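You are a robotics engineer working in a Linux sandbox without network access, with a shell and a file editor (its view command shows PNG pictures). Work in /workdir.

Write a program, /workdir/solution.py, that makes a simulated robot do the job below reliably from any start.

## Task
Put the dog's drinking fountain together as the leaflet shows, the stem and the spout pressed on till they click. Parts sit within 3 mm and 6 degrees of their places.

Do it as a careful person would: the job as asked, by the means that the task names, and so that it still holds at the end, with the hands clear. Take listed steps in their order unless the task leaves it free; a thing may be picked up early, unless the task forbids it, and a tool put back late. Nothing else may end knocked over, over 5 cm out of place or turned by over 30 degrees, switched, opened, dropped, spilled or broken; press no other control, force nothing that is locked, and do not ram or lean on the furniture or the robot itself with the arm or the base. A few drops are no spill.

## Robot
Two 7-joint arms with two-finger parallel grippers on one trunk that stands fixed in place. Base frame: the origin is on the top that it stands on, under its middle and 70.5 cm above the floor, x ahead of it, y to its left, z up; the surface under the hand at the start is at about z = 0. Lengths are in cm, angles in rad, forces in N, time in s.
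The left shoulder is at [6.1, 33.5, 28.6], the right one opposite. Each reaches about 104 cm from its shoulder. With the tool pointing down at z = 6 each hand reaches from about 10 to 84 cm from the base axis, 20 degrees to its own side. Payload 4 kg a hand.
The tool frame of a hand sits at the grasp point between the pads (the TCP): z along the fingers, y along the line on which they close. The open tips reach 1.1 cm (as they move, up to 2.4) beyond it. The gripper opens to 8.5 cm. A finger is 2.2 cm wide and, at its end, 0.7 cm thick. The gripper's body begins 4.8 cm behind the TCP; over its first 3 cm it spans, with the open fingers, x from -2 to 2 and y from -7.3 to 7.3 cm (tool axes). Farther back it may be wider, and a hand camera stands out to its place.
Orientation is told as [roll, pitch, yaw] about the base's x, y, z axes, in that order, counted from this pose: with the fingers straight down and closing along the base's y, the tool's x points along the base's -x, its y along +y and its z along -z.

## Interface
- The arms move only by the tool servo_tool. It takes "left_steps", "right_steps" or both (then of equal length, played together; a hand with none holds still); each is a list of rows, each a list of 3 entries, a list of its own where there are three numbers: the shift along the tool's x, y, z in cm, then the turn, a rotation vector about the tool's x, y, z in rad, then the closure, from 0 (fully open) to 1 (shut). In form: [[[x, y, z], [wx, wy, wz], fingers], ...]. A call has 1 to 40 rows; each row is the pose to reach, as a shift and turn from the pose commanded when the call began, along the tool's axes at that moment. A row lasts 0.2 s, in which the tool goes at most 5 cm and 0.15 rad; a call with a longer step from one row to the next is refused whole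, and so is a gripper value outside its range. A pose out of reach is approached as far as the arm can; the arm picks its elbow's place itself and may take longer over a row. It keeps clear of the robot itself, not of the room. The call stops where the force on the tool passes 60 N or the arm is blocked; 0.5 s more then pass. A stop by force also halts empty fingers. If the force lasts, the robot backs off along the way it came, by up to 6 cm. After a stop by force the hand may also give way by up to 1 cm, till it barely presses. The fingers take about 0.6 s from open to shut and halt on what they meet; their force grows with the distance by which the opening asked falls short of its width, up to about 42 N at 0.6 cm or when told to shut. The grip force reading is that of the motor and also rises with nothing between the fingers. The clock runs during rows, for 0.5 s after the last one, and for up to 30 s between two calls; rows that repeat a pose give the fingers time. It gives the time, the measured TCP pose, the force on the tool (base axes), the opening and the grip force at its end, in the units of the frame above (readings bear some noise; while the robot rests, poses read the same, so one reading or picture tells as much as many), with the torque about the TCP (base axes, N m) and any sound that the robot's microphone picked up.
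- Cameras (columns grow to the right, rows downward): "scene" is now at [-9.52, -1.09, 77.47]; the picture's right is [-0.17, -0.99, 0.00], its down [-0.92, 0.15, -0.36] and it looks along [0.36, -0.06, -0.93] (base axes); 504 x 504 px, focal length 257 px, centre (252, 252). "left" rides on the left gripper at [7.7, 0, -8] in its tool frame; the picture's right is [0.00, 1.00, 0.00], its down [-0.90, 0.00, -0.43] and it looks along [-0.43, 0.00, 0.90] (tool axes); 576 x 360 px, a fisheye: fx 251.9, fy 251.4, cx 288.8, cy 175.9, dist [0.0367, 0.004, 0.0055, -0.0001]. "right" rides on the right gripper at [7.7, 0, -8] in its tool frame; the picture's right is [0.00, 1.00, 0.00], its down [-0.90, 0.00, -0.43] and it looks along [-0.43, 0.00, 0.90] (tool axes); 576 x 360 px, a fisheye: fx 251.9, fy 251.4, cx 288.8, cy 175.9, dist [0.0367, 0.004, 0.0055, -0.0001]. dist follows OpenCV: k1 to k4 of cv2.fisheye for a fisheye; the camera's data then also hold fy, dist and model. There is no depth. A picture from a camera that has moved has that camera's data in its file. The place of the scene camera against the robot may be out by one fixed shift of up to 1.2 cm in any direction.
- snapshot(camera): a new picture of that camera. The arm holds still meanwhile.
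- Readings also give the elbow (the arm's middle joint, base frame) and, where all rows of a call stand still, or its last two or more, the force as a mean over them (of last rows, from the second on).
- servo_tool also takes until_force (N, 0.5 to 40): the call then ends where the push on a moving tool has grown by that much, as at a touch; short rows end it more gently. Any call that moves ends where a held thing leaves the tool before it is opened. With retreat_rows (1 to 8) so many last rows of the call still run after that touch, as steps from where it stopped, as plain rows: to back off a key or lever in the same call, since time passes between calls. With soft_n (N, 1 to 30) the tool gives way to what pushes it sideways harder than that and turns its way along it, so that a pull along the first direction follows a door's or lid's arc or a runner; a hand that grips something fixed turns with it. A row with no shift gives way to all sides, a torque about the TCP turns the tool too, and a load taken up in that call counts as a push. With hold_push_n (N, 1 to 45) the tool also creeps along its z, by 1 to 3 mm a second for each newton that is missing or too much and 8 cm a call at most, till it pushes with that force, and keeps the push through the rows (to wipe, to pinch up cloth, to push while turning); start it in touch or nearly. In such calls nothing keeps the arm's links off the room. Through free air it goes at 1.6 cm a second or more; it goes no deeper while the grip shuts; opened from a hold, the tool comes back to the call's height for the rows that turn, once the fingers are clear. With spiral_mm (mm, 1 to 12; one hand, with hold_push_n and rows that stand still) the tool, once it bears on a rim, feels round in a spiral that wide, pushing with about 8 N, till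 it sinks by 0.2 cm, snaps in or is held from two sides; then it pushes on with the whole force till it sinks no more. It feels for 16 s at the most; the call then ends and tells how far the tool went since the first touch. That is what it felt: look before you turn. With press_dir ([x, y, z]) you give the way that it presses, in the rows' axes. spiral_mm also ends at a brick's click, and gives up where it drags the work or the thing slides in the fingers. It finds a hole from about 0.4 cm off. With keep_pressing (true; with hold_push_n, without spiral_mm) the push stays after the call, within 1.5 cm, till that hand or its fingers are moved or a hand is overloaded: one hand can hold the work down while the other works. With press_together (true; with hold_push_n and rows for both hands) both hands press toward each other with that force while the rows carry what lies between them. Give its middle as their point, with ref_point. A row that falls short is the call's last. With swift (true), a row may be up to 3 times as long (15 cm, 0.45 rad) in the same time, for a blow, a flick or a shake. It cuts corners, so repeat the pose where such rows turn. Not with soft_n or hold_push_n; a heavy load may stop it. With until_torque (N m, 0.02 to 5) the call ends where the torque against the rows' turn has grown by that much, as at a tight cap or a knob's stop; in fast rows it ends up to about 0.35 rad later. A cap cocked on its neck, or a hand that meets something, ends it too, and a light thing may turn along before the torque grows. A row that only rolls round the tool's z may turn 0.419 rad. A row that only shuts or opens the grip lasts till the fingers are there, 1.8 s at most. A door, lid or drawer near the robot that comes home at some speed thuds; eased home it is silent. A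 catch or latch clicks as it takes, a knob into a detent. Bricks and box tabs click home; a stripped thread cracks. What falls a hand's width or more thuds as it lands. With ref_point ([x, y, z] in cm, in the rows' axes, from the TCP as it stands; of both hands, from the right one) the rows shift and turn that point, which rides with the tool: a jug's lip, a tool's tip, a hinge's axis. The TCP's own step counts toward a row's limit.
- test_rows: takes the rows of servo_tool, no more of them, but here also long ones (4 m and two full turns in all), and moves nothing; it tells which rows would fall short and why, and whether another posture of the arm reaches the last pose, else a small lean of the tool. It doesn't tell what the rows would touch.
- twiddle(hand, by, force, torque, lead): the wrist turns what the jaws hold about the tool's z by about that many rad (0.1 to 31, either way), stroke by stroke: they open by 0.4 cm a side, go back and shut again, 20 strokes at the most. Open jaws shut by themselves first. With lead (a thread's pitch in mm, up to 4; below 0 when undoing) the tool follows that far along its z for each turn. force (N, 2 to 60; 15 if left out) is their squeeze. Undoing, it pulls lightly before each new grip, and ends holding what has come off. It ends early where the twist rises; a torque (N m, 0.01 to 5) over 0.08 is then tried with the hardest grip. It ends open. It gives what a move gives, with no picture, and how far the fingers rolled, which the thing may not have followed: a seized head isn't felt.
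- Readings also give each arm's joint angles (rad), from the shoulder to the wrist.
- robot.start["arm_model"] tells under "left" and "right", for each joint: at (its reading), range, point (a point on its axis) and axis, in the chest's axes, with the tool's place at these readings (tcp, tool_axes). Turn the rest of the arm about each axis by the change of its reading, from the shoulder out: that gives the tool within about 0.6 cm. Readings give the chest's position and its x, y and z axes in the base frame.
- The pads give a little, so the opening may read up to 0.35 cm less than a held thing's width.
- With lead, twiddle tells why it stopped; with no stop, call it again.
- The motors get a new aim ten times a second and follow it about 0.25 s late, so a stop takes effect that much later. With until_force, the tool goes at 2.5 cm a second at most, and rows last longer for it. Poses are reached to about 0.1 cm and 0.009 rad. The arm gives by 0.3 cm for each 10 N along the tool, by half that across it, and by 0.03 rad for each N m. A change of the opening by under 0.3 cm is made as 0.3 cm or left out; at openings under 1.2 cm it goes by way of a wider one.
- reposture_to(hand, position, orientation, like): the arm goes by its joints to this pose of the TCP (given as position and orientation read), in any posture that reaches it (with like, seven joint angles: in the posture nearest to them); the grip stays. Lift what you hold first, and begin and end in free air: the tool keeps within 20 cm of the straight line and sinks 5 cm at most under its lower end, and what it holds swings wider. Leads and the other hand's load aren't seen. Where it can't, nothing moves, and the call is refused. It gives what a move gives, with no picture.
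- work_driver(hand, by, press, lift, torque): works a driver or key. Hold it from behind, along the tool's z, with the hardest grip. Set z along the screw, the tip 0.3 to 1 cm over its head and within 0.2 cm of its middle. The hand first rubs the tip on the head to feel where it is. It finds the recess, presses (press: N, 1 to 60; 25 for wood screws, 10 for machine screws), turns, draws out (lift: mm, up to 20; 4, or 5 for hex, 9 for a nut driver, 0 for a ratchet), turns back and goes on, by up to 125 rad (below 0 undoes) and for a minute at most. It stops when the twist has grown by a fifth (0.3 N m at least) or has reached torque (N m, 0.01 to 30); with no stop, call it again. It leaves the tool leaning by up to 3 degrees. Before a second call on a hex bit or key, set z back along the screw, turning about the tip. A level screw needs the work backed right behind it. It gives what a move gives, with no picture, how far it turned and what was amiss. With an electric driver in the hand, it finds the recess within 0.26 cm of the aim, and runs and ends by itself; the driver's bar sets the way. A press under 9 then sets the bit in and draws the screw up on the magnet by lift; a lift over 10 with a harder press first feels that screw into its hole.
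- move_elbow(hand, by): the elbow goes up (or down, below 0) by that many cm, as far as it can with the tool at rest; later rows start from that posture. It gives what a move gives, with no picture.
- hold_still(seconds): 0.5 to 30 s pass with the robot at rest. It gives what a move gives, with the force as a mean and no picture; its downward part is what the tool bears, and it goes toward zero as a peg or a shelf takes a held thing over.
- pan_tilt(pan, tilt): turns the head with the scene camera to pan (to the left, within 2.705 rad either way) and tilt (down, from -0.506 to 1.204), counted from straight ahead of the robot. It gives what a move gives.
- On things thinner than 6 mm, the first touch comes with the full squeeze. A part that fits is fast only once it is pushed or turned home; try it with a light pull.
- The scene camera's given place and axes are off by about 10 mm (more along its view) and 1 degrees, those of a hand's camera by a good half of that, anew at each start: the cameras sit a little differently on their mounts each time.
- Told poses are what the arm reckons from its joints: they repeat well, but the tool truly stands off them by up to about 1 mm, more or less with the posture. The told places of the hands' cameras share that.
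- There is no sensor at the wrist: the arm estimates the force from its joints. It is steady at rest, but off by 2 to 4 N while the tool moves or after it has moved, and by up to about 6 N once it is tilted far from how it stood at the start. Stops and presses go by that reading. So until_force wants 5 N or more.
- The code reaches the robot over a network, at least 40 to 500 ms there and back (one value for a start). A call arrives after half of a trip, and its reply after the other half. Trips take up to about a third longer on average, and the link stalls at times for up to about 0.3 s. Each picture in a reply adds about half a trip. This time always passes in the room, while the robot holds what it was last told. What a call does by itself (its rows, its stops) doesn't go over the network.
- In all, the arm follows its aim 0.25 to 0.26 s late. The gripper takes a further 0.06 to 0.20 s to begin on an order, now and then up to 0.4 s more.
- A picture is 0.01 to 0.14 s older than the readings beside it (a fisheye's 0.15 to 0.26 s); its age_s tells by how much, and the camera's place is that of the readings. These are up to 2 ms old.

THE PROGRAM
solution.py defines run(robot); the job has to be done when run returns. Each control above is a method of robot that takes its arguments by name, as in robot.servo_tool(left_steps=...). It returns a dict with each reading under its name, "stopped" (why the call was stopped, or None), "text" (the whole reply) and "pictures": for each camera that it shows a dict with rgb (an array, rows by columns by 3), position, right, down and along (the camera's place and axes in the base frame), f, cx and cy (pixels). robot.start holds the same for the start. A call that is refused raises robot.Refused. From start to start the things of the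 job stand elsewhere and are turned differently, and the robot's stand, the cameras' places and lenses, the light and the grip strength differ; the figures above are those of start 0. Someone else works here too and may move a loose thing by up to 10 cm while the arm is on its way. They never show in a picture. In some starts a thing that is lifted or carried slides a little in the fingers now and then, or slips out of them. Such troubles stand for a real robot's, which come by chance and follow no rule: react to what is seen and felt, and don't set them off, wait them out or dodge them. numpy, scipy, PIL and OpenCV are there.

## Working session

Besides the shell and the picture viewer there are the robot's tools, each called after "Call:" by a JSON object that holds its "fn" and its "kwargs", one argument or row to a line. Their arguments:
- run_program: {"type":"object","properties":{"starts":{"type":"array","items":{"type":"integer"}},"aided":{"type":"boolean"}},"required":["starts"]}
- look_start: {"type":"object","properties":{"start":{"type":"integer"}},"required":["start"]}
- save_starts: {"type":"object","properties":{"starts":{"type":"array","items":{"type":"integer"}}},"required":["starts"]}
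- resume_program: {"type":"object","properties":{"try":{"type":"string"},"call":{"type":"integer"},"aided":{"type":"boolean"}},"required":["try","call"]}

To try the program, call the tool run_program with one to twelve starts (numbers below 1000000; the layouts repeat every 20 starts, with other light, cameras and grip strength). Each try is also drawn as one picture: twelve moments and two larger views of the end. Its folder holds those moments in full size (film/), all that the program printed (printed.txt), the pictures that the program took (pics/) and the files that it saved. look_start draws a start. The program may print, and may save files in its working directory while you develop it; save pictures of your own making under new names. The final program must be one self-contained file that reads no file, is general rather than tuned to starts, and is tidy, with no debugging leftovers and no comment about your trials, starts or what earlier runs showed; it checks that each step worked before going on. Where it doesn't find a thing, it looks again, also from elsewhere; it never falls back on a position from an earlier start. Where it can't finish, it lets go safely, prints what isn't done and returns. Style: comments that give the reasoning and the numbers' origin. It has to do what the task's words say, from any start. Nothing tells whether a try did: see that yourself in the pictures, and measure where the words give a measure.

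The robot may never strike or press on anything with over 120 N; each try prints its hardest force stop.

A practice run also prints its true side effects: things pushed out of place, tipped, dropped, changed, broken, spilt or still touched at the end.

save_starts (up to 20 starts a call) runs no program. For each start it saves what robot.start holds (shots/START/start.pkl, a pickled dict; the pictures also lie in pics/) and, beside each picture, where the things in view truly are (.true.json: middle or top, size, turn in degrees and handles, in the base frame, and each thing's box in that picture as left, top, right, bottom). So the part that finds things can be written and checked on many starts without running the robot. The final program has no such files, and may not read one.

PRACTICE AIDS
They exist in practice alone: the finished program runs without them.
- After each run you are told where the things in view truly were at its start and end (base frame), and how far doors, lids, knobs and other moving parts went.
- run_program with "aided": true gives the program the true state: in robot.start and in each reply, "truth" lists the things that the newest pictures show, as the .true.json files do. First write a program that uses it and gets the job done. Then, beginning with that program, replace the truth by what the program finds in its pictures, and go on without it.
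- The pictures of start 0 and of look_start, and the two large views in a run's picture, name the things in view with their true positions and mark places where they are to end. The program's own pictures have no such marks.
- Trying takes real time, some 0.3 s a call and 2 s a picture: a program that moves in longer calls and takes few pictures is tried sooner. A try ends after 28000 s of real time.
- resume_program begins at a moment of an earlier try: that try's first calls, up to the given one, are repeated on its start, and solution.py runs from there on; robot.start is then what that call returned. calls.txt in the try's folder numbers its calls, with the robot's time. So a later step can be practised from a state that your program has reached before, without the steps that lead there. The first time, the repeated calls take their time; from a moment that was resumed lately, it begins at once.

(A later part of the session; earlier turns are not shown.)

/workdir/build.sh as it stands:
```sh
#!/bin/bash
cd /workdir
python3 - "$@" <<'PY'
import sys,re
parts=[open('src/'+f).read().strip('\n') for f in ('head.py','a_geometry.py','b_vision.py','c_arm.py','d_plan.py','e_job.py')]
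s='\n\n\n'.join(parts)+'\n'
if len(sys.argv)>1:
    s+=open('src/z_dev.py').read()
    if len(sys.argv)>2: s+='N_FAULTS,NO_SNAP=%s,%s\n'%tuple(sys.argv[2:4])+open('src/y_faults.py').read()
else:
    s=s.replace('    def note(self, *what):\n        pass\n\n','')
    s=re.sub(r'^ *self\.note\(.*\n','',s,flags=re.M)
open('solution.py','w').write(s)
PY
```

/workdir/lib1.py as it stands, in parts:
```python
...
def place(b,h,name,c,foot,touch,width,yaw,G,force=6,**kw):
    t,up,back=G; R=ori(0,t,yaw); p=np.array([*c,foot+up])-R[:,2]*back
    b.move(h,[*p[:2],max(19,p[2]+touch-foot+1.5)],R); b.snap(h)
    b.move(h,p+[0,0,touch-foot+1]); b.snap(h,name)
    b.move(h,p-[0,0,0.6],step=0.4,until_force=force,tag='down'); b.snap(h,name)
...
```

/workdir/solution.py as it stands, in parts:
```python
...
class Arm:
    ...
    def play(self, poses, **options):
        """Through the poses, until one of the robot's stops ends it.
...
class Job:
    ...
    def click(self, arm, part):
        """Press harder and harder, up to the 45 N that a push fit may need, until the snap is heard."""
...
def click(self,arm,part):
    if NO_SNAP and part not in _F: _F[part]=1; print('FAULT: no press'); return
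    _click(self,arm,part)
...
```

```bash
cd /workdir && cat src/d_plan.py && sed -n 1,280p src/e_job.py
```

```text
# ---------------------------------------------------------------- the parts and how to hold them

TRAY = 0.4   # height of the trays' floors
ROOM = 1.6   # the jaws open by this much more than a part's width
LEFT_TRAY, RIGHT_TRAY = (26, 25), (26, -37)   # where to look first


@dataclass(eq=False)
class Part:
    name: str
    shape: Shape
    tray: tuple
    width: float          # where it is gripped
    grip: float           # height of the grip above its foot
    entry: float          # height of its foot where it first meets its mate
    seat: float           # height of its foot when it is home
    clicks: bool = False
    soft: bool = False

    @property
    def swivels(self):
        """All parts but the holder are round, and their turn about their own axis doesn't show."""
        return self.shape is HOLDER

    @property
    def flat(self):
        """The wide parts don't come to rest on their sides."""
        return self.shape in (HOLDER, DISH)

    @property
    def drop(self):
        """Flattened by the jaws, the foam would bind on the pump: it is only started on it, and slides down the rest."""
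        return 1.6 if self.soft else 0.0

    def level_spread(self, cm):
        """The freedom of a fit that keeps the part's height and tilt."""
        return [cm, cm, 0, 0, 0, 0.2 * cm * self.swivels]

    def rests(self, z, fallen=False):
        """Poses over the origin in which it may rest at height z: upright, or also askew, lying and upside down."""
        angles = [(0, yaw) for yaw in (np.arange(-180, 0, 7.5) if self.swivels else [0])]
        if fallen:
            angles += [(25, yaw) for yaw in range(0, 360, 10 if self.swivels else 60)]
        if fallen and not self.flat:
            tilts = (60, 90) if self.shape is SPOUT else (90,)   # the spout lies on the rims of its cap and its neck
            angles += [(tilt, yaw) for tilt in tilts for yaw in range(0, 360, 15 if self.shape is STEM else 30)]
            angles += [(180, 0)]
        turns = Rotation.from_euler("yz", angles, degrees=True).as_matrix()
        poses = [turned_about(np.eye(4), self.shape.middle, axes) for axes in turns]
        return [raised(T, z - self.shape.span(T)[0]) for T in poses]


# In the leaflet's order; its first picture is the basin, which stays where it stands.
# The fingertips end 0.8 cm under the grip: above the seat ring and the cups' rims.
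PARTS = [
    Part("pump", PUMP, LEFT_TRAY, 4.0, 2.3, 1.4, 0.8),
    Part("foam sleeve", SLEEVE, LEFT_TRAY, 5.8, 1.4, 5.4, 1.6, soft=True),
    Part("stem", STEM, LEFT_TRAY, 1.84, 3.5, 5.4, 4.2, clicks=True),
    Part("filter holder", HOLDER, LEFT_TRAY, 3.14, 2.0, 12.7, 5.2),
    Part("first filter", FILTER, RIGHT_TRAY, 4.2, 1.8, 6.5, 5.6),
    Part("second filter", FILTER, RIGHT_TRAY, 4.2, 1.8, 6.5, 5.6),
    Part("dish", DISH, RIGHT_TRAY, 3.2, 1.6, 12.7, 8.2),
    Part("spout", SPOUT, LEFT_TRAY, 4.4, 1.7, 12.7, 11.3, clicks=True),
]


def outsides(things):
    """Points on the things, and 3 cm under those: the hand comes from above, so it can't get under anything."""
    points = np.vstack([apply(T, shape.hull) for shape, T in things])
    return np.vstack([points, points - 3 * UP])


def crowding(tool, opening, points):
    """A cost for a hand within 1.5 cm of the points or as low as the trays' rims (2.4 cm); inf if it touches."""
    boxes = hand_boxes(opening)
    local = apply(np.linalg.inv(tool), points)
    gaps = np.array([np.maximum(low - local, local - high).max(1).min() for low, high in boxes])
    lowest = hand_corners(tool, opening)[4:, :, 2].min()   # of all but the fingers
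    if gaps.min() < 0 or lowest < 1:
        return np.inf
    return 0.2 * (np.maximum(1.5 - gaps, 0) ** 2).sum() + max(0, 3.2 - lowest)


def grips(part, T):
    """(tool pose, cost) for each grip with the jaws square to the axis of a part that lies any way round."""
    axis, floor = T[:3, 2], part.shape.span(T)[0]
    first = yaw_of(T) if part.swivels else np.arctan2(axis[1], axis[0])
    for yaw in wrap(first + np.radians(np.arange(0, 360, 15))):
        jaws = heading(yaw + np.pi / 2)
        roll = np.arcsin(np.clip(jaws @ axis, -1, 1))
        # The holder is taken across its hub; the fingers fit between the cups up to 20 degrees off square.
        askew = abs(jaws @ T[:3, 0]) * part.swivels
        if abs(roll) > 0.3 or askew > 0.3:
            continue
        square = turn(np.cross(axis, jaws) * roll / np.cos(roll))
        for lean in np.arange(-0.6, 0.8, 0.075):
            axes = square @ tool_axes(yaw, lean)
            # A slanting pad's corner reaches up to 1.1 cm nearer the foot; the grip moves up by part of that.
            point = apply(T, UP * (part.grip + 0.7 * abs(axes[:, 0] @ axis)))
            tool = pose(point - axes[:, 2] * (tip_reach(part.width) - 0.8), axes)
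            tips = min(hand_corners(tool, part.width + more)[:2, :, 2].min() for more in (0, ROOM))
            yield raised(tool, max(0, floor + 0.2 - tips)), 2 * abs(roll) + 1.2 * askew


def deliveries(arm, part, held, place, points, tilt=0.0):
    """(part's pose, cost) for each way to bring a held part to a place, tilted about the jaws' line if need be.

    held: the part's pose in the tool frame
    """
    to_tool = np.linalg.inv(held)
    for spin in (0, np.pi) if part.swivels else np.arange(-2, 2.1, 0.25) - hand_yaw(place @ to_tool):
        T = place @ standing((0, 0), 0, spin)
        if tilt:
            T = turned_about(T, part.shape.middle, turn(tilt * (T @ to_tool)[:3, 1]))
            T = raised(T, place[2, 3] - part.shape.span(T)[0])
        cost = arm.effort(T @ to_tool)
        if cost < np.inf:
            yield T, cost + crowding(T @ to_tool, part.width + ROOM, points)

# ---------------------------------------------------------------- the job

class Failure(Exception):
    """The job can't go on."""


def rough_mount(view):
    """The camera's place on the hand from the pads' strips alone. It is told to within about 1.5 cm."""
    right, down, along = view.camera[:3, :3].T
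    tool, _ = max((best_of([view], view.strips, grid(shifted(view.tool, depth * along), (right, down), 1.8, 0.09))
                   for depth in np.arange(-1.8, 1.9, 0.3)), key=second)
    first = np.linalg.inv(tool) @ view.camera

    def sightings(x):
        view.mount = first @ pose(x[:3], turn(x[3:6]))
        return [(view, view.strips, view.tool, ())]

    sightings(adjust(sightings, [0.5] * 3 + [0.007] * 3))
    return view.mount


def calibrate(views, basin):
    """Find how the camera sits on the hand, from the pads' strips and several views of the basin.

    The strips tie the camera to the fingers; the basin, seen from places far apart, settles
    its aim and the table's height. Each view may be off by the arm's own millimetre.
    Returns the basin's pose as this arm sees it, or None if the views don't agree.
    """
    first = views[0].mount

    def sightings(x):
        found = []
        for view, own in zip(views, x[9:].reshape(-1, 3)):
            view.mount = first @ pose(x[:3], turn(x[3:6]))
            T = shifted(basin, x[6:9] + own)
            found += [(view, view.strips, view.tool, ()), (view, BASIN, T, ()), (view, SEAT, T, [(BASIN, T)])]
        return found

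    x = adjust(sightings, [0.5] * 3 + [0.01] * 3 + [1, 1, 0.1] + [0.06] * 3 * len(views), (10, 8, 6, 4, 3, 2, 1.5))
    agree = all(view.matches(shape, T).mean() > GOOD_FIT for view, shape, T, _ in sightings(x) if shape is not SEAT)
    return shifted(basin, x[6:9]) if agree else None


class Job:
    def __init__(self, robot):
        self.robot = robot
        self.arms = [Arm(robot, "right"), Arm(robot, "left")]
        self.sighted = []      # the arms whose cameras are calibrated
        self.basin = None      # its pose, with x along the ledges
        self.seen = {}         # loose part -> where it was last seen
        self.spots = {}        # part -> where it stood before it was first gripped
        self.placed = {}       # part -> its pose in the basin's frame
        self.clicked = set()
        self.load = None       # (arm, part, its pose in the tool frame) while one is held

    def note(self, *what):
        pass

    def use(self, arm):
        """Get this arm ready; the other one makes room."""
        for other in self.arms:
            if other is not arm:
                other.park()
        if arm.wound():
            arm.unwind()
        return arm

    def arm_for(self, y):
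        """The arm on that side of the basin, unless its camera is of no use."""
        return self.use(max(self.sighted, key=lambda arm: arm.out * (y - self.basin[1, 3])))

    def built(self):
        """The basin and what is in it, as (shape, pose)."""
        return ([(shape, self.basin) for shape in (BASIN, SEAT, LEDGE_BLOCKS)]
                + [(part.shape, self.basin @ T) for part, T in self.placed.items()])

    def around(self, part):
        """All that is known besides this part, as (shape, pose)."""
        return self.built() + [(other.shape, T) for other, T in self.seen.items() if other is not part]

    def skyline(self, part):
        """The height to be cleared with this part; at least that of the stem on its peg."""
        return max(8.9, *(shape.span(T)[1] for shape, T in self.around(part)))

    def home(self, part):
        """The part's place, by what is in the basin already."""
        poses = dict(self.built())
        if part.shape is FILTER:
            end = -1 if FILTER in poses else 1
            return standing(apply(poses[HOLDER], end * CUP_X * X), part.seat, yaw_of(self.basin))
        return standing(poses.get(STEM, poses.get(PUMP, self.basin))[:2, 3], part.seat, yaw_of(self.basin))

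    def is_home(self, part, T):
        """Once a part is down in its seat, the fit holds it closer than the 3 mm and 6 degrees allowed.

        So it is mainly the height that tells; pictures give it to 0.2 cm.
        """
        home = self.home(part)
        return (apart(T, home) < 0.45 and -0.5 < T[2, 3] - part.seat < 0.3 and tilt_of(T) < UPRIGHT
                and abs(wrap(yaw_of(T) - yaw_of(home), np.pi)) * part.swivels < 0.09)

    # ---- the basin

    def prepare(self, arm):
        """Find the basin with this arm's camera and calibrate the camera on it. Tells whether that worked."""
        self.use(arm)
        for x, y in ((27, 2), (27, 2), (33, 16), (27, -12)):
            with suppress(Trouble):
                arm.set_opening(OPEN, now=False)
                views = [arm.look_down((x, arm.out * y), 26)]
                arm.mount = rough_mount(views[0])
                rough = search(views[0], BASIN, [np.eye(4)], [1, 1, 0.3, 0, 0, 0])[0]
                if rough.support < GOOD_FIT:
                    continue
                for height, yaw, opening in ((24, 1.4 * arm.out, 2.5), (14, 0, OPEN)):
                    arm.set_opening(opening, now=False)
                    views.append(arm.look_down(rough.pose[:2, 3], height, [yaw]))
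                basin = calibrate(views, standing(rough.pose[:2, 3], 0))
                self.note("calib", None, arm, views, basin)
                if basin is not None:
                    arm.mount = views[0].mount
                    arm.height_shift -= basin[2, 3]
                    self.basin = standing(basin[:2, 3], 0, -np.pi / 2)
                    self.survey(arm)
                    return True
        return False

    def survey(self, arm):
        """Find the basin and its turn afresh, once two looks agree that it stands still."""
        for shift in (0, 0, 0, 8, -8, 0):
            view = arm.look_down(self.basin[:2, 3] + [0, shift], 22)
            others = [(self.load[1].shape, view.tool @ self.load[2])] if self.load else []
            rim = search(view, BASIN, [np.eye(4)], [1, 1, 0.05, 0, 0, 0], others, within=14)[0]
            still = apart(rim.pose, self.basin) < 0.3
            if rim.support > FAIR_FIT:
                self.basin = standing(rim.pose[:2, 3], 0, yaw_of(self.basin))
                if still:
                    # The ledges show the turn until the holder lies in them; under the dish it matters no more.
                    shape, z = next(((HOLDER, part.seat) for part in self.placed if part.swivels), (LEDGES, 0))
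                    others.append((BASIN, self.basin))
                    turns = [standing(rim.pose[:2, 3], z, yaw_of(self.basin) + yaw)
                             for yaw in np.radians(np.arange(-90, 90, 1.5))]
                    T, _ = max((best_of([view], shape, T[None], others) for T in turns), key=second)
                    found = fit([view], shape, T, [0, 0, 0, 0, 0, 0.05], others=others)
                    self.note("basin", None, view, raised(found.pose, -z), found.support)
                    if found.support > FAIR_FIT:
                        self.basin = raised(found.pose, -z)
                    if found.support > FAIR_FIT or z:
                        return
            arm.wait(1.5)
        raise Trouble("the basin isn't found")

    def follow_basin(self, arm, view, other):
        """Update the basin's place from its rim. Tells whether someone has moved it."""
        before = self.basin
        rim = fit([view], BASIN, before, [0.3, 0.3, 0.1, 0, 0, 0], 0.8, [other, *self.built()[1:]])
        self.note("basin", None, view, rim.pose, rim.support)
        # The two arms' reckonings of it differ by up to 0.4 cm.
        if rim.support > GOOD_FIT and apart(rim.pose, before) < 0.6:
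            self.basin = standing(rim.pose[:2, 3], 0, yaw_of(before))
        else:
            print("the basin doesn't show where it was; looking for it")
            self.survey(arm)
        return apart(self.basin, before) >= 0.6

    # ---- finding a part

    def take_stock(self, view, wanted=None):
        """Note which loose parts stand upright under the camera, and return their fits.

        The dark round parts and the sleeve's hole look much alike, so a place that is claimed
        twice goes to the part with more evidence.
        """
        claims, stock = [], {}
        for part in PARTS[len(self.placed):]:
            last = self.seen.get(part, standing(part.tray, TRAY))
            if part is wanted or apart(last, view.camera) < 21:
                near = fit([view], part.shape, last, part.level_spread(1), 1.0, self.built())
                if part in self.seen and near.support > FAIR_FIT:
                    claims.append((part, near))
                if part not in self.seen or near.support < GOOD_FIT:
                    claims += [(part, found) for found in
                               search(view, part.shape, part.rests(TRAY), part.level_spread(1), self.built())
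                               if found.support > GOOD_FIT]
        for part, found in sorted(claims, key=lambda claim: -claim[1].evidence):
            if part not in stock and all(apart(found.pose, other.pose) > 2.5 for other in stock.values()):
                stock[part] = found
                self.seen = {other: T for other, T in self.seen.items() if apart(found.pose, T) > 2.5}
                self.seen[part] = found.pose
                self.note("spot", part, view, found.pose, found.support)
        return stock

    def suspects(self, view, part, mirages):
        """The one or two likeliest poses of the part in a wide view.

        What is out of the hands' reach doesn't count, such as the leaflet's drawings, and a
        mirage is given up after two looks.
        """
        def fresh(found):
            xy = apply(found.pose, part.shape.middle)[:2]
            return (found.support > FAIR_FIT and abs(viewpoint(xy) - xy).max() < 4.5
                    and sum(apart(found.pose, T) < 1.5 for T in mirages) < 2
                    and all(apart(found.pose, T) > 2.5 for other, T in self.seen.items() if other is not part))

        upright = self.take_stock(view, part).get(part)
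        if upright and upright.support > GOOD_FIT and fresh(upright):
            return [upright.pose]
        spread, others = [1, 1, 0.5, 0.2, 0.2, 0.2], self.around(part)
        fits = search(view, part.shape, part.rests(TRAY, fallen=True), spread, others)
        if apart(view.camera, self.basin) < 5:
            # It may have come down on what is built.
            for z in np.arange(3.1, part.entry + 1, 2.7):
                fits += search(view, part.shape, part.rests(z, fallen=True), spread, others, within=9)
        return distinct([(found.pose, found.evidence) for found in fits if fresh(found)], part.shape, 2)

    def find(self, part):
        """Look for the part over its tray, in the basin, over the other tray and then all round.

        Returns the arm that found it and its pose.
        """
        places = [part.tray, part.tray, self.basin[:2, 3], LEFT_TRAY if part.tray is RIGHT_TRAY else RIGHT_TRAY]
        places += [(x, y) for y in sorted((-45, -22, 0, 22, 45), key=lambda y: abs(y - part.tray[1])) for x in (19, 33)]
        mirages = []
        for place in places:
            with suppress(Trouble):
                arm = self.arm_for(place[1])
                arm.set_opening(OPEN, now=False)
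                for rough in self.suspects(arm.look_down(place, 24), part, mirages):
                    mirages.append(rough)
                    if (T := self.examine(arm, part, rough)) is not None:
                        return arm, T
        raise Failure(f"the {part.name} isn't found")

    def examine(self, arm, part, rough):
        """The part's pose from close views round `rough`, or None if they don't show it."""
        shape, middle = part.shape, apply(rough, part.shape.middle)[:2]
        height = max(14, max(self.skyline(part), shape.span(rough)[1]) + 3.2)
        arm.set_opening(OPEN, now=False)
        # About 7 cm aside: toward the robot, if there is room.
        asides = sorted(middle + [[-6, 3], [-3, -7], [2, 7], [6, -3]], key=lambda xy: abs(viewpoint(xy) - xy).max() > 1)
        slanting, above = (arm.look_down(xy, height) for xy in (asides[0], middle))
        in_basin = np.linalg.inv(self.basin) @ rough
        if apart(rough, self.basin) < 7 and self.follow_basin(arm, above, (shape, rough)):
            return self.examine(arm, part, self.basin @ in_basin)
        views, others, spread = [above, slanting], self.around(part), [0.4] * 3 + [0.08] * 3
        found = fit(views, shape, rough, spread, 1.0, others)
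        self.note("close", part, above, found.pose, found.support)
        if found.support > FAIR_FIT and self.is_home(part, found.pose):
            level = part.seat
        elif part in self.clicked:
            # Pulling at it again would lift out all that hangs on it.
            print(f"the {part.name} has clicked, though the pictures don't show it well")
            return self.home(part)
        else:
            # One that has been in the fingers may have fallen, and may lie any way round.
            if found.support < GOOD_FIT or part in self.spots:
                views.append(arm.look_down(asides[1], height))
                found = ranked([fit(views, shape, found.pose, spread, others=others),
                                explore(views, shape, rough, 1.0 if part.flat else np.pi, others)])[0]
                self.note("explore", part, above, found.pose, found.support)
            if found.support < FAIR_FIT:   # in three close views a look-alike stays under this
                return None
            if tilt_of(found.pose) > UPRIGHT:
                return found.pose
            level = TRAY if abs(found.pose[2, 3] - TRAY) < 0.3 else found.pose[2, 3]
        # An upright part is placed best from straight above, with its height known.
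        T = standing(apply(found.pose, shape.middle), level, yaw_of(found.pose))
        return fit([above], shape, T, part.level_spread(0.1), others=others).pose

    # ---- taking a part

    def seating(self, arm, part, held):
        """The best pose of the held part at its place, and its cost."""
        return cheapest(deliveries(arm, part, held, raised(self.home(part), part.drop), outsides(self.around(part))))

    def setting_down(self, arm, part, held):
        """The best pose in which to let the held part go on a vacant spot of the trays, and its cost.

        A squat part rocks upright from 0.4 rad, the stem only from next to none. Where the hand
        can't turn that far, the part is laid on its side, so that the next grip can stand it up.
```

```bash
cd /workdir && sed -n 281,600p src/e_job.py; cat src/z_dev.py src/y_faults.py
```

```text
        """
        tilts = [0] if part.flat or part.shape is STEM else [0, 0.2, -0.2, 0.4, -0.4]
        tilts += [] if part.flat else [np.pi / 2, -np.pi / 2]
        points, options = outsides(self.around(part)), []
        for owner, spot in self.spots.items():
            # The stem's own spot has the peg on it.
            vacant = all(apart(spot, T) > 5 for other, T in self.seen.items() if other is not part)
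            if vacant and owner.shape is not STEM and (owner is part or not part.flat):
                options += [(T, cost + 2 * abs(tilt) + (self.righting(part, T, points) if abs(tilt) > 1 else 0))
                            for tilt in tilts for T, cost in deliveries(arm, part, held, spot, points, tilt)]
        return cheapest(options)

    def righting(self, part, T, points):
        """The cost of the grip that can stand a lying part up: leaning toward its top, on the camera's side."""
        axes = tool_axes(np.arctan2(-T[1, 2], -T[0, 2]), -0.4)
        tool = pose(apply(T, UP * part.grip) - 1.6 * axes[:, 2], axes)
        return min(5, min(arm.effort(tool) for arm in self.sighted) + crowding(tool, part.width + ROOM, points))

    def plan_grip(self, finder, part, T, tried):
        """The arm and the tool's pose for a grip that is clear of other things and lets the part be put in.

        A fallen part is to be set down instead, as is one that no grip suits. Grips like those
        that have just failed are shunned.
        """
        points, onward, options = outsides(self.around(part) + [(part.shape, T)]), {}, []
        for tool, cost in grips(part, T):
            cost += sum((tool[:3, 1] @ bad[:3, 1]) ** 4 + 0.5 * (tool[:3, 2] @ bad[:3, 2]) ** 20 for bad in tried)
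            options += [(cost + arm.effort(tool) + (arm is not finder), arm, tool) for arm in self.sighted]
        best = None, np.inf
        for cost, arm, tool in sorted(options, key=lambda option: option[0]):
            if cost < best[1] and (cost := cost + crowding(tool, part.width + ROOM, points)) < best[1]:
                held = np.linalg.inv(tool) @ T
                kind = arm, *np.round(held[:3, 2], 2)
                if kind not in onward:
                    onward[kind] = self.seating(arm, part, held)[1] if tilt_of(T) < UPRIGHT else np.inf
                    if onward[kind] == np.inf and cost + 3 < best[1]:
                        onward[kind] = 3 + self.setting_down(arm, part, held)[1]
                best = min(best, ((arm, tool), cost + onward[kind]), key=second)
        if best[0] is None:
            raise Trouble(f"the fingers can't get at the {part.name}")
        self.note("plan", part, *best)
        return best[0]

    def confirm(self, arm, part, T, within):
        """The part's pose in a new picture; someone may have moved it meanwhile. A fallen one is known less well."""
        view = arm.look()
        found = fit([view], part.shape, T, part.level_spread(0.5), 0.8, self.around(part))
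        self.note("confirm", part, view, found.pose, found.support)
        if found.support < FAIR_FIT or apart(found.pose, T) > within + 0.6 * (tilt_of(T) > UPRIGHT):
            raise Trouble(f"the {part.name} isn't where it was seen")
        return found.pose

    def take(self, finder, part, T, tried):
        """Grip the part, which then is the load."""
        self.seen[part] = T
        arm, tool = self.plan_grip(finder, part, T, tried)
        tried.append(tool)
        self.use(arm).set_opening(part.width + ROOM, now=False)
        arm.travel(raised(tool, max(4.5, part.shape.span(T)[1] + 3.5 - tool[2, 3])), arm.tool[2, 3], within=0.15)
        now = self.confirm(arm, part, T, 0.6)
        if apart(now, T) > 0.25:   # it may just have begun to move
            now = self.confirm(arm, part, now, 0.1)
        # From here a slanting view confuses height with distance, but it is exact along the jaws' line.
        tool = shifted(tool, tool[:3, 1] * (tool[:3, 1] @ (now - T)[:3, 3]))
        if arm.feel_to(tool, 8):
            # A tray's rim or floor may stop the tips just short of a fallen part; the pads still reach it.
            if arm.tool[2, 3] > tool[2, 3] + 0.7:
                raise Trouble(f"something is in the way of the fingers at the {part.name}")
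            arm.rise(0.2)
        now = self.confirm(arm, part, now, 0.4)
        # The foam is held by a squeeze of 0.35 cm; all else by the full grip.
        arm.set_opening(part.width - 0.35 if part.soft else 0)
        if abs(arm.opening - part.width) > 0.45:
            arm.set_opening(part.width + ROOM)
            raise Trouble(f"the fingers aren't round the {part.name}")
        held = np.linalg.inv(arm.tool) @ now
        held[1, 3] = 0   # the jaws centre what they hold
        self.spots.setdefault(part, standing(apply(self.seen.pop(part), part.shape.middle), TRAY, yaw_of(T)))
        self.load = arm, part, held
        tried.clear()

    def check_grip(self, view):
        """Update the load's pose in the tool frame from a picture: it may have slid down, or out."""
        arm, part, held = self.load
        flattened = np.diag([1, arm.opening / part.width if part.soft else 1, 1, 1])
        squeeze = view.tool @ flattened @ np.linalg.inv(view.tool)

        def support(T):
            return judge([view], part.shape, squeeze @ T).support

        # Slides are rare and go straight down, so a long one needs a clearly better fit.
        slid = max(np.arange(-1.2, 0.7, 0.1), key=lambda by: support(raised(view.tool @ held, by)) - 0.15 * abs(by))
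        start = raised(view.tool @ held, slid)

        def at(x):
            return nudged(shifted(start, view.tool[:3, :3] @ x[:3]), [0, 0, x[3], 0, 0, x[4]])

        def sightings(x):
            return [(view, part.shape, squeeze @ at(x), ()),
                    (view, view.strips, shifted(view.tool, view.tool[:3, 1] * x[1]), ())]

        x = adjust(sightings, [0.02, 0.1, 0.02, 0.05, 0.02 * part.swivels])
        shows = support(at(x)) > FAIR_FIT
        self.note("grip", part, view, at(x), support(at(x)))
        # The jaws close up when a hard part goes; with the foam they stay as they are.
        if arm.opening < 0.5 or part.soft and not shows:
            self.load = None
            raise Trouble(f"the {part.name} has left the fingers")
        if arm.opening < part.width - 0.6:
            raise Trouble(f"the {part.name} has slid off the pads")
        if shows:
            self.load = arm, part, np.linalg.inv(view.tool) @ at(x)

    # ---- putting a part in

    def tool_for(self, T):
        """The tool's pose that has the load at T."""
        return T @ np.linalg.inv(self.load[2])

    def carry(self, T):
        """Lift the load over everything and bring it across, to above T."""
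        arm, part, held = self.load
        height = self.skyline(part) + 2
        arm.go(raised(arm.tool, max(0, height - part.shape.span(arm.tool @ held)[0])), step=2.5, within=1.0)
        arm.go(raised(self.tool_for(T), height - part.shape.span(T)[0]))

    def let_go(self):
        """Open and rise. Returns where the part was left."""
        (arm, part, held), self.load = self.load, None
        T = arm.tool @ held
        arm.set_opening(part.width + ROOM)
        arm.rise(3)
        return T

    def set_down(self):
        """Set the load down on a vacant spot, or failing that where it is. Returns where it was left."""
        arm, part, held = self.load
        T, _ = self.setting_down(arm, part, held)
        self.note("setdown", part, arm, T, held)
        if T is not None:
            with suppress(Trouble):
                self.carry(T)
                arm.go(raised(self.tool_for(T), 3))
        arm.feel_to(raised(arm.tool, TRAY - 0.1 - part.shape.span(arm.tool @ held)[0]), 6)
        return self.let_go()

    def measure_mates(self, view, in_hand):
        """Refine the places of what the next part goes onto, from a picture that has them in plain view."""
        for mate, T in self.placed.items():
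            if mate.shape in (STEM, HOLDER):
                others = [in_hand] + [thing for thing in self.built() if thing[0] is not mate.shape]
                found = fit([view], mate.shape, self.basin @ T, mate.level_spread(0.15), others=others)
                self.note("mate", mate, view, found.pose, found.support)
                if found.support > FAIR_FIT:
                    self.placed[mate] = np.linalg.inv(self.basin) @ found.pose

    def line_up(self, T):
        """Bring the load to just over its mate, turned as in T. Returns the pose to lower it to, or None."""
        arm, part, _ = self.load
        axes = self.tool_for(T)[:3, :3]
        # From a little ahead the camera looks straight down on the mate, past the part in the hand.
        self.carry(shifted(T, axes[:, 1] * 5 * part.swivels - axes[:, 0] * [1, 1, 0] * (9.5 if part.shape is DISH else 5)))
        view = arm.look()
        self.check_grip(view)
        in_hand = part.shape, view.tool @ self.load[2]
        if self.follow_basin(arm, view, in_hand):
            return None
        self.measure_mates(view, in_hand)
        T = pose(self.home(part)[:3, 3] + UP * part.drop, T[:3, :3])
        arm.travel(self.tool_for(raised(T, part.entry + 0.8 - T[2, 3])), arm.tool[2, 3], within=0.15)
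        self.check_grip(arm.look())
        arm.go(self.tool_for(raised(T, part.entry + 0.5 - T[2, 3])), within=0.08)
        return T

    def put(self):
        """Lower the load into its place by feel. Returns where it was left."""
        arm, part, _ = self.load

        def short():
            return (arm.tool @ self.load[2])[2, 3] - goal[2, 3]

        for _ in range(3):
            goal, _ = self.seating(*self.load)
            if goal is None:
                return self.set_down()
            if (goal := self.line_up(goal)) is None:
                continue
            arm.snapped = False
            arm.feel_to(raised(arm.tool, -short() - 0.6 * (not part.soft)), 6)
            self.note("down", part, arm, self.load[2], short())
            if abs(short()) > 0.3 or arm.opening < part.width - 0.6:
                self.check_grip(arm.look())
            if short() > 0.35 and not part.soft:
                arm.press(10, spiral_mm=4)
                self.note("down", part, arm, self.load[2], short())
            if abs(short()) < 0.35:
                if part.clicks:
                    self.click(arm, part)
                return self.let_go()
            print(f"the {part.name} stops {short():.1f} cm above its place; lining it up again")
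        raise Trouble(f"the {part.name} doesn't go in")

    def click(self, arm, part):
        """Press harder and harder, up to the 45 N that a push fit may need, until the snap is heard."""
        for force in (15, 25, 35, 45):
            if not arm.snapped:
                arm.press(force)
                self.note("pressed", part, arm, force)
        arm.press(3, seconds=1.0)
        if arm.snapped:
            self.clicked.add(part)

    def press_on(self, arm, part, T):
        """Press a part that sits on its mate, but hasn't clicked, with the shut fingertips on its top."""
        print(f"the {part.name} hasn't clicked; pressing on its top")
        tool = pose(apply(T, 2 * part.shape.middle) + UP * tip_reach(0), FINGERS_DOWN)
        arm.set_opening(0, now=False)
        arm.travel(raised(tool, 1), CRUISE + 1, within=0.1)
        arm.snapped = False
        if arm.feel_to(raised(tool, -1), 6):
            self.click(arm, part)
        arm.rise(3)

    # ---- the whole

    def recover(self):
        """Set down what is held, and get the hands up and away from the parts."""
        if self.load:
            self.set_down()
        for arm in self.arms:
            if arm.tool[2, 3] < 14:
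                arm.rise(14 - arm.tool[2, 3])

    def install(self, part):
        """Move the part, and look at what came of it, until it is seen to sit in its place."""
        arm, left_at, tried = None, None, []
        for _ in range(12):
            try:
                T = None if left_at is None else self.examine(arm, part, left_at)
                left_at = None
                if T is None:
                    arm, T = self.find(part)
                if part not in self.clicked and not self.is_home(part, T):
                    self.take(arm, part, T, tried)
                    arm = self.load[0]
                    # The tilt of a fallen part is known to 12 degrees only; once stood up, it is gripped anew.
                    left_at = self.put() if tilt_of(T) < UPRIGHT else self.set_down()
                    if apart(left_at, self.home(part)) < 1:
                        left_at = self.home(part)
                elif part.clicks and part not in self.clicked:
                    self.press_on(arm, part, T)
                    left_at = T
                else:
                    self.seen.pop(part, None)
                    self.placed[part] = np.linalg.inv(self.basin) @ T
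                    return
            except (Trouble, self.robot.Refused) as trouble:
                print(trouble)
                left_at = None
                self.recover()
        raise Failure(f"the {part.name} isn't in its place")

    def assemble(self):
        for arm in self.arms:
            arm.unwind()
        for arm in self.arms:
            if self.prepare(arm):
                self.sighted.append(arm)
                if arm.side == "right":
                    # Known from the start, the filters can't be mistaken for a pump that gets lost.
                    self.take_stock(arm.look_down(RIGHT_TRAY, 24))
        if not self.sighted:
            raise Failure("the basin isn't found")
        for part in PARTS:
            self.install(part)


def run(robot):
    job = Job(robot)
    try:
        job.assemble()
    except (Failure, Trouble, robot.Refused) as failure:
        print(f"{failure}; not done: {', '.join(part.name for part in PARTS if part not in job.placed)}")
    with suppress(robot.Refused):
        job.recover()
        for arm in job.arms:
            arm.park()


# ======== dev wrapper
import pickle as _pk, traceback as _tb, time as _time
np.set_printoptions(precision=2,suppress=True,linewidth=200)
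_TN={'pump':'fountain pump','foam sleeve':'foam sleeve','stem':'riser stem','filter holder':'filter holder','first filter':'carbon filter','second filter':'carbon filter','dish':'drinking dish','spout':'fountain spout'}
class _Rec:
    def __init__(s,r):
        s.r=r; s.start=r.start; s.Refused=r.Refused; s.log=[('start',{},r.start)]; s.truth=[]; s.t=0; s.low=99
    def __getattr__(s,n):
        f=getattr(s.r,n)
        def g(**kw):
            rep=f(**kw); s.log.append((n,kw,rep)); s.t=rep.get('time',s.t)
            if n=='snapshot': s.truth=rep.get('truth') or []
            for h in ('left','right'):
                if h+'_elbow' in rep: s.low=min(s.low,rep[h+'_elbow'][2])
            if n=='reposture_to': print('   repost',s.t,kw['hand'],rep[kw['hand']+'_joint angles'],rep[kw['hand']+'_elbow'])
            ex=[l[:170] for l in rep['text'].split('\n') if not l.startswith(('left_','right_','time','chest','head','taken')) and 'joints allow' not in l and 'as much as was asked' not in l]
            if ex and n!='test_rows': print('   #%d t=%s'%(len(s.log)-1,s.t),ex)
            return rep
        return g
def _err(rec,part,T):
    c=apply(T,UP*2*part.shape.middle[2]/2); L=[t for t in rec.truth if t['name']==_TN[part.name]]
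    if not L: return ''
    t=min(L,key=lambda t:np.linalg.norm(c-t['centre']))
    return 'err %s tilt %.0f/%s'%(c-t['centre'],np.degrees(tilt_of(T)),t.get('tilt'))+(' yaw %.1f'%wrap(np.degrees(yaw_of(T))-t['yaw'],180) if part.shape is HOLDER and 'yaw' in t else '')
def _note(self,kind,part,*a):
    rec=self.robot; n='  .%d %s %s'%(len(rec.log)-1,kind,part.name if part else '')
    if kind=='calib':
        arm,views,b=a; d=np.linalg.inv(TOLD_MOUNT)@views[0].mount
        print(n,arm.side,d[:3,3],(Rotation.from_matrix(d[:3,:3]).as_rotvec()*1000).round(),None if b is None else b[:3,3],[t['centre'] for t in rec.truth if t['name']=='fountain basin'])
    elif kind=='basin':
        view,T,s=a; L=[t for t in rec.truth if t['name']=='fountain basin']
        print(n,'%.2f'%s,T[:3,3],*(('err',T[:2,3]-L[0]['centre'][:2],'yaw %.1f'%wrap(np.degrees(yaw_of(T))-L[0]['yaw'],180)) if L else ()))
    elif kind=='down':
        arm,held,short=a; print(n,'short %.2f'%short,'F',arm.force,'at',(arm.tool@held)[:3,3],'yaw %.2f lean %.2f'%(hand_yaw(arm.tool),hand_lean(arm.tool)))
    elif kind=='plan':
        (arm,tool),cost=a; print(n,arm.side,'yaw %.2f lean %.2f cost %.2f'%(hand_yaw(tool),hand_lean(tool),cost),tool[:3,3])
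    elif kind=='pressed': print(n,a[1])
    elif kind=='setdown':
        arm,T,held=a; print(n,arm.side,None if T is None else ('yaw %.2f lean %.2f tilt %.2f'%(hand_yaw(T@np.linalg.inv(held)),hand_lean(T@np.linalg.inv(held)),tilt_of(T)),T[:3,3]))
    else:
        view,T,s=a
        if T is None: print(n,None); return
        print(n,'%.2f'%s,(np.linalg.inv(view.tool)@T if 'grip' in kind else T)[:3,3],_err(rec,part,T))
Job.note=_note
_run=run
def run(robot):
    import sys,contextlib,io
    rec=_Rec(robot); t0=_time.process_time(); buf=io.StringIO()
    with contextlib.redirect_stdout(sys.stdout if 'REPLAY' in globals() else buf):
        try: _run(rec)
        except Exception: _tb.print_exc(file=sys.stdout)
        print('lowest elbow',rec.low,'cpu %.0f'%(_time.process_time()-t0),'t',rec.t)
    if 'REPLAY' in globals(): return
    _pk.dump(rec.log,open('log.pkl','wb')); open('dev.txt','w').write(buf.getvalue())
    print('\n'.join([l[:160] for l in buf.getvalue().split('\n') if l and not l.startswith(' ')][-12:]))

# ======== dev faults
_carry=Job.carry; _click=Job.click; _F={}; KINDS=['tilt','tilt','carry','end']; WHICH=[0,1,2,2,4,7]
def _drop(self):
    arm,part,held=self.load; c=arm.closure; print('FAULT: dropping',part.name,(arm.tool@held)[:3,3])
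    arm.set_opening(part.width+0.8); arm.closure=c; arm.play([arm.tool]*3)
def carry(self,T):
    arm,part,held=self.load
    if 'rng' not in _F:
        _F['rng']=r=np.random.default_rng(int(self.robot.start['pictures']['scene']['rgb'].sum())); _F['todo']={PARTS[i]:r.choice(KINDS) for i in r.choice(WHICH,N_FAULTS,replace=False)}
    r=_F['rng']; kind=_F['todo'].pop(part,None)
    if kind=='lift':
        arm.go(raised(arm.tool,r.uniform(1.5,9)),within=1); _drop(self)
    elif kind=='tilt':
        arm.go(raised(arm.tool,r.uniform(5,7)),within=1)
        with suppress(Trouble): arm.go(pose(arm.tool[:3,3],tool_axes(hand_yaw(arm.tool),min(1.3,hand_lean(arm.tool)+r.uniform(0.8,1.1)))),within=1)
        _drop(self); arm.go(pose(arm.tool[:3,3]+UP*4,tool_axes(hand_yaw(arm.tool),0.35)),within=1)
    elif kind:
        height=self.skyline(part)+2
        arm.go(raised(arm.tool,max(0,height-part.shape.span(arm.tool@held)[0])),step=2.5,within=1.0)
        w=arm.way(arm.tool,raised(self.tool_for(T),height-part.shape.span(T)[0]),1.0); arm.go(w[int(r.uniform(0,len(w))) if kind=='carry' else -1],within=1); _drop(self)
    _carry(self,T)
def click(self,arm,part):
    if NO_SNAP and part not in _F: _F[part]=1; print('FAULT: no press'); return
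    _click(self,arm,part)
Job.carry=carry; Job.click=click
```

```bash
cd /workdir && ./build.sh dev && (timeout 550 python3 t23.py 2>&1 | tail -25) & (cd /workdir && sleep 2; timeout 550 python3 t20.py 2>&1 | tail -25); wait
```

```text
pump           16 sup,xy,z,tilt mean [ 0.85  0.07 -0.04  1.3 ] min [ 0.77  0.01 -0.2   0.48] max [0.94 0.15 0.11 3.58]
foam sleeve    16 sup,xy,z,tilt mean [0.94 0.07 0.01 1.45] min [ 0.8   0.02 -0.21  0.41] max [1.   0.19 0.09 3.38]
stem           16 sup,xy,z,tilt mean [0.96 0.08 0.01 0.36] min [ 0.94  0.03 -0.07  0.13] max [0.98 0.11 0.1  0.63]
filter holder  16 sup,xy,z,tilt mean [0.82 0.09 0.01 0.35] min [ 0.7   0.01 -0.1   0.12] max [0.85 0.24 0.08 0.79]
first filter   15 sup,xy,z,tilt mean [ 0.8   0.14 -0.04  1.73] min [ 0.75  0.02 -0.12  0.59] max [0.89 0.35 0.05 2.88]
second filter  15 sup,xy,z,tilt mean [ 0.83  0.13 -0.07  1.46] min [ 0.77  0.06 -0.2   0.36] max [0.87 0.27 0.03 2.82]
dish           15 sup,xy,z,tilt mean [ 0.9   0.09 -0.06  0.29] min [ 0.83  0.03 -0.21  0.08] max [0.95 0.16 0.11 0.69]
spout          15 sup,xy,z,tilt mean [0.99 0.07 0.03 0.38] min [ 0.97  0.02 -0.02  0.05] max [1.   0.11 0.13 0.86]
0 1.2 3 pump 23/23/24 sleeve 40/40/40 stem 36/36/36 spout 36/36/36 filter 74/74/74 dish 40/40/40
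1.0 1.2 3 pump 23/23/24 sleeve 40/40/40 stem 36/36/36 spout 36/36/36 filter 74/74/74 dish 40/40/40
1.5 1.2 3 pump 22/23/24 sleeve 40/40/40 stem 36/36/36 spout 36/36/36 filter 59/73/74 dish 40/40/40
```

```bash
cd /workdir && cat t23.py t20.py ver.py sm.sh pic.py ed.py
```

```text
"""at-home fits with two views"""
from ds import *
from t14 import layout
from multiprocessing import Pool
def one(run):
    V=views(run); job=layout(int(run.split('start')[1])); job.seen={}
    ks=sorted(V); out=[]
    ch=notes(run,'check') or [(c,p) for c,p in notes(run,'close') if c in V and any(T[2,3]>.7 and apart(T,V[c].camera)<3 for T in true(V[c],p))]
    for c,part in ch:
        vs=[V[c],V[ks[ks.index(c)-1]]]
        b=[t for t in vs[0].truth if t['name']=='fountain basin'][0]; job.basin=standing(b['centre'][:2],0,wrap(np.radians(b['yaw'])+np.pi/2,np.pi)-np.pi/2)
        job.basin=standing(fit(vs[:1],BASIN,job.basin,[.3,.3,.1,0,0,0],0,job.built()[2:]).pose[:2,3],0,yaw_of(job.basin))
        H=job.home(part)
        if part.shape is FILTER: H=min((standing(apply(job.basin,e*CUP_X*X),part.seat) for e in (1,-1)),key=lambda T:apart(T,vs[0].camera))
        f=fit(vs,part.shape,H,[.4]*3+[.08]*3,1.0,job.around(part))
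        out.append((part.name,[f.support,apart(f.pose,H),f.pose[2,3]-part.seat,np.degrees(tilt_of(f.pose))])); job.placed[part]=np.linalg.inv(job.basin)@H
    return out
cv2.setNumThreads(1); np.set_printoptions(precision=2)
with Pool(2) as P: R=sum(P.map(one,RUNS+['021_start12','021_start13']),[])
for n in dict(R):
    E=np.array([e for m,e in R if m==n]); print('%-14s'%n,len(E),'sup,xy,z,tilt mean',E.mean(0),'min',E.min(0),'max',E.max(0))
"""wide-view search benchmark"""
from ds import *
import dev,os
from multiprocessing import Pool
ALL=RUNS+['021_start12','021_start13','020_start41','020_start17','020_start18','020_start19']
def cases():
    C=[]
    for run in ALL:
        V=views(run); n={}
        for k,v in V.items():
            if 23<v.tool[2,3]<25 and k>12:
                for part in PARTS[:3]+[PARTS[4]]+PARTS[6:]:
                    Ts=[T for T in true(v,part) if apart(T,v.camera)<16 and T[2,3]<.6]
                    if Ts and n.get(part,0)<(4 if part.shape is FILTER else 2): n[part]=n.get(part,0)+1; C.append((run,k,v,part,Ts))
    return C
C=cases()
def one(a):
    i,blur,soft,sat=a; run,k,v,part,Ts=C[i]
    rgb=cv2.GaussianBlur(v.rgb,(0,0),blur) if blur else v.rgb
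    v.sharp=cv2.GaussianBlur(rgb,(0,0),.6); v.soft=cv2.GaussianBlur(rgb,(0,0),soft)
    def scores(self,shape,poses,others=()):
        rows=self.edges(shape,poses[len(poses)//2],others)
        if len(rows)<FEW_POINTS: return np.zeros(len(poses))
        some=rows[::1+len(rows)//60]
        _,share=self.contrast(self.soft,*self.trace(some,poses),some[:,9:])
        return (np.tanh(share/(sat*EDGE_STEP)).mean(1)-0.33)*len(rows)
    View.scores=scores
    F=search(v,part.shape,part.rests(TRAY),part.level_spread(1))
    return [(part.name,max([f.support for f in F if apart(f.pose,T)<.5],default=0)) for T in Ts]
if __name__=='__main__':
    cv2.setNumThreads(1)
    with Pool(2) as P:
        for blur in (0,1.0,1.5):
            for soft,sat in ((1.2,3),):
                R=sum(P.map(one,[(i,blur,soft,sat) for i in range(len(C))]),[])
                print(blur,soft,sat,*['%s %d/%d/%d'%(n[-6:],sum(s>.7 for m,s in R if m==n),sum(s>.5 for m,s in R if m==n),sum(m==n for m,s in R)) for n in dict(R)],flush=True)
"""last true place of each part against the basin (aided runs)"""
import sys,glob,pickle,numpy as np
Z={'fountain pump':3.1,'foam sleeve':2.8,'riser stem':8.5,'filter holder':6.7,'carbon filter':6.7,'drinking dish':9.5,'fountain spout':12.9}
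for d in sorted(glob.glob('runs/'+sys.argv[1]+'*')):
    L=pickle.load(open(d+'/log.pkl','rb')); last={}; b=None; fm=0
    for n,kw,r in L:
        tr=r.get('truth') or []
        if n!='snapshot': continue
        for t in tr:
            if t['name']=='fountain basin': b=t
        if b is None: continue
        a=np.radians(b['yaw']); R=np.array([[np.cos(a),np.sin(a)],[-np.sin(a),np.cos(a)]])
        for t in tr:
            if t['name'] in Z:
                p=R@(np.array(t['centre'][:2])-b['centre'][:2]); k=t['name'].split()[-1]
                if k=='filter':
                    if np.linalg.norm(p)>8: continue
                    k+='+' if p[0]>0 else '-'; p[0]=abs(p[0])-4.2
                last[k]=(np.linalg.norm(p),t['centre'][2]-Z[t['name']],t.get('tilt'))
    print(d[5:],' '.join('%s %.2f/%+.1f/%s%s'%(k,*v,' !!' if v[0]>0.3 or abs(v[1])>0.25 or v[2]>5 else '') for k,v in last.items()),len(last))
#!/bin/bash
# short summary of runs
for d in $(ls -d runs/$1*); do echo "== $d"; grep -v "^  \.[0-9]* \|repost\|pressed\|heard: snap" $d/dev.txt | cut -c1-190 | head -${2:-14}; done
"""pic.py RUN call... [scale cols]: pictures by call number"""
import sys,glob,pickle,os
from PIL import Image,ImageDraw
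L=pickle.load(open(glob.glob('runs/'+sys.argv[1]+'*')[0]+'/log.pkl','rb')); sc=float(os.environ.get('S',0.9)); cols=int(os.environ.get('C',2)); ims=[]
for a in sys.argv[2:]:
    i=int(a)
    while L[i][0]!='snapshot': i+=1
    im=Image.fromarray(L[i][2]['pictures'][L[i][1]['camera']]['rgb'])
    if L[i][1]['camera']!='scene': im=im.rotate(180)
    im=im.resize((int(im.width*sc),int(im.height*sc)),Image.LANCZOS); ImageDraw.Draw(im).text((3,3),str(i),fill=(255,255,0)); ims.append(im)
w=max(i.width for i in ims);h=max(i.height for i in ims); W=Image.new('RGB',(w*cols,h*((len(ims)+cols-1)//cols)))
for k,i in enumerate(ims): W.paste(i,((k%cols)*w,(k//cols)*h))
W.save('v/a.png')
def sub(f,a,b):
    s=open('/workdir/src/'+f).read(); assert s.count(a)==1,(f,a,s.count(a)); open('/workdir/src/'+f,'w').write(s.replace(a,b))
g,v,c,p,j,z='a_geometry.py','b_vision.py','c_arm.py','d_plan.py','e_job.py','z_dev.py'
```

```bash
cd /workdir && cp -r src src_v4 && cat > src/head.py <<'EOF'
"""Puts the dog's drinking fountain together in the leaflet's order.

The hand cameras do all the seeing. Each is first calibrated on the basin, since its told place is
off by more than the parts' play. A part is found by laying a model of its edges over the pictures,
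which gives its pose to about a millimetre. It is gripped, lined up over its mate and lowered by
feel; the stem and the spout are pressed until they are heard to click. The next part is taken only
once pictures show the last one in its place. What has been moved or has fallen is looked for anew.

Lengths are in cm, angles in rad, forces in N.
"""
from contextlib import suppress
from dataclasses import dataclass

import cv2
import numpy as np
from scipy.spatial.transform import Rotation
EOF
./build.sh dev && python3 -c "import solution" && awk 'length>120' solution.py | head -20; python3 -m pyflakes --version
```

```text
        hull += [np.mgrid[0:1:4j, 0:1:4j, 0:1:4j].reshape(3, -1).T * np.subtract(high, low) + low for low, high in boxes]
                            for y0, y1, z0, z1 in ((-2.1, 2.1, 0, 5.1), (-2.1, -1.7, 5.1, 6.55), (1.7, 2.1, 5.1, 6.55))])
                axes = turn(UP * chance.uniform(0, 2 * np.pi)) @ turn(Y * tilt) @ turn(UP * chance.uniform(0, 2 * np.pi))
        """Flattened by the jaws, the foam would bind on the pump: it is only started on it, and slides down the rest."""
        self.carry(shifted(T, axes[:, 1] * 5 * part.swivels - axes[:, 0] * [1, 1, 0] * (9.5 if part.shape is DISH else 5)))
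_TN={'pump':'fountain pump','foam sleeve':'foam sleeve','stem':'riser stem','filter holder':'filter holder','first filter':'carbon filter','second filter':'carbon filter','dish':'drinking dish','spout':'fountain spout'}
            if n=='reposture_to': print('   repost',s.t,kw['hand'],rep[kw['hand']+'_joint angles'],rep[kw['hand']+'_elbow'])
            ex=[l[:170] for l in rep['text'].split('\n') if not l.startswith(('left_','right_','time','chest','head','taken')) and 'joints allow' not in l and 'as much as was asked' not in l]
    return 'err %s tilt %.0f/%s'%(c-t['centre'],np.degrees(tilt_of(T)),t.get('tilt'))+(' yaw %.1f'%wrap(np.degrees(yaw_of(T))-t['yaw'],180) if part.shape is HOLDER and 'yaw' in t else '')
        print(n,arm.side,d[:3,3],(Rotation.from_matrix(d[:3,:3]).as_rotvec()*1000).round(),None if b is None else b[:3,3],[t['centre'] for t in rec.truth if t['name']=='fountain basin'])
        print(n,'%.2f'%s,T[:3,3],*(('err',T[:2,3]-L[0]['centre'][:2],'yaw %.1f'%wrap(np.degrees(yaw_of(T))-L[0]['yaw'],180)) if L else ()))
        arm,held,short=a; print(n,'short %.2f'%short,'F',arm.force,'at',(arm.tool@held)[:3,3],'yaw %.2f lean %.2f'%(hand_yaw(arm.tool),hand_lean(arm.tool)))
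        (arm,tool),cost=a; print(n,arm.side,'yaw %.2f lean %.2f cost %.2f'%(hand_yaw(tool),hand_lean(tool),cost),tool[:3,3])
        arm,T,held=a; print(n,arm.side,None if T is None else ('yaw %.2f lean %.2f tilt %.2f'%(hand_yaw(T@np.linalg.inv(held)),hand_lean(T@np.linalg.inv(held)),tilt_of(T)),T[:3,3]))
python3.13: No module named pyflakes
```

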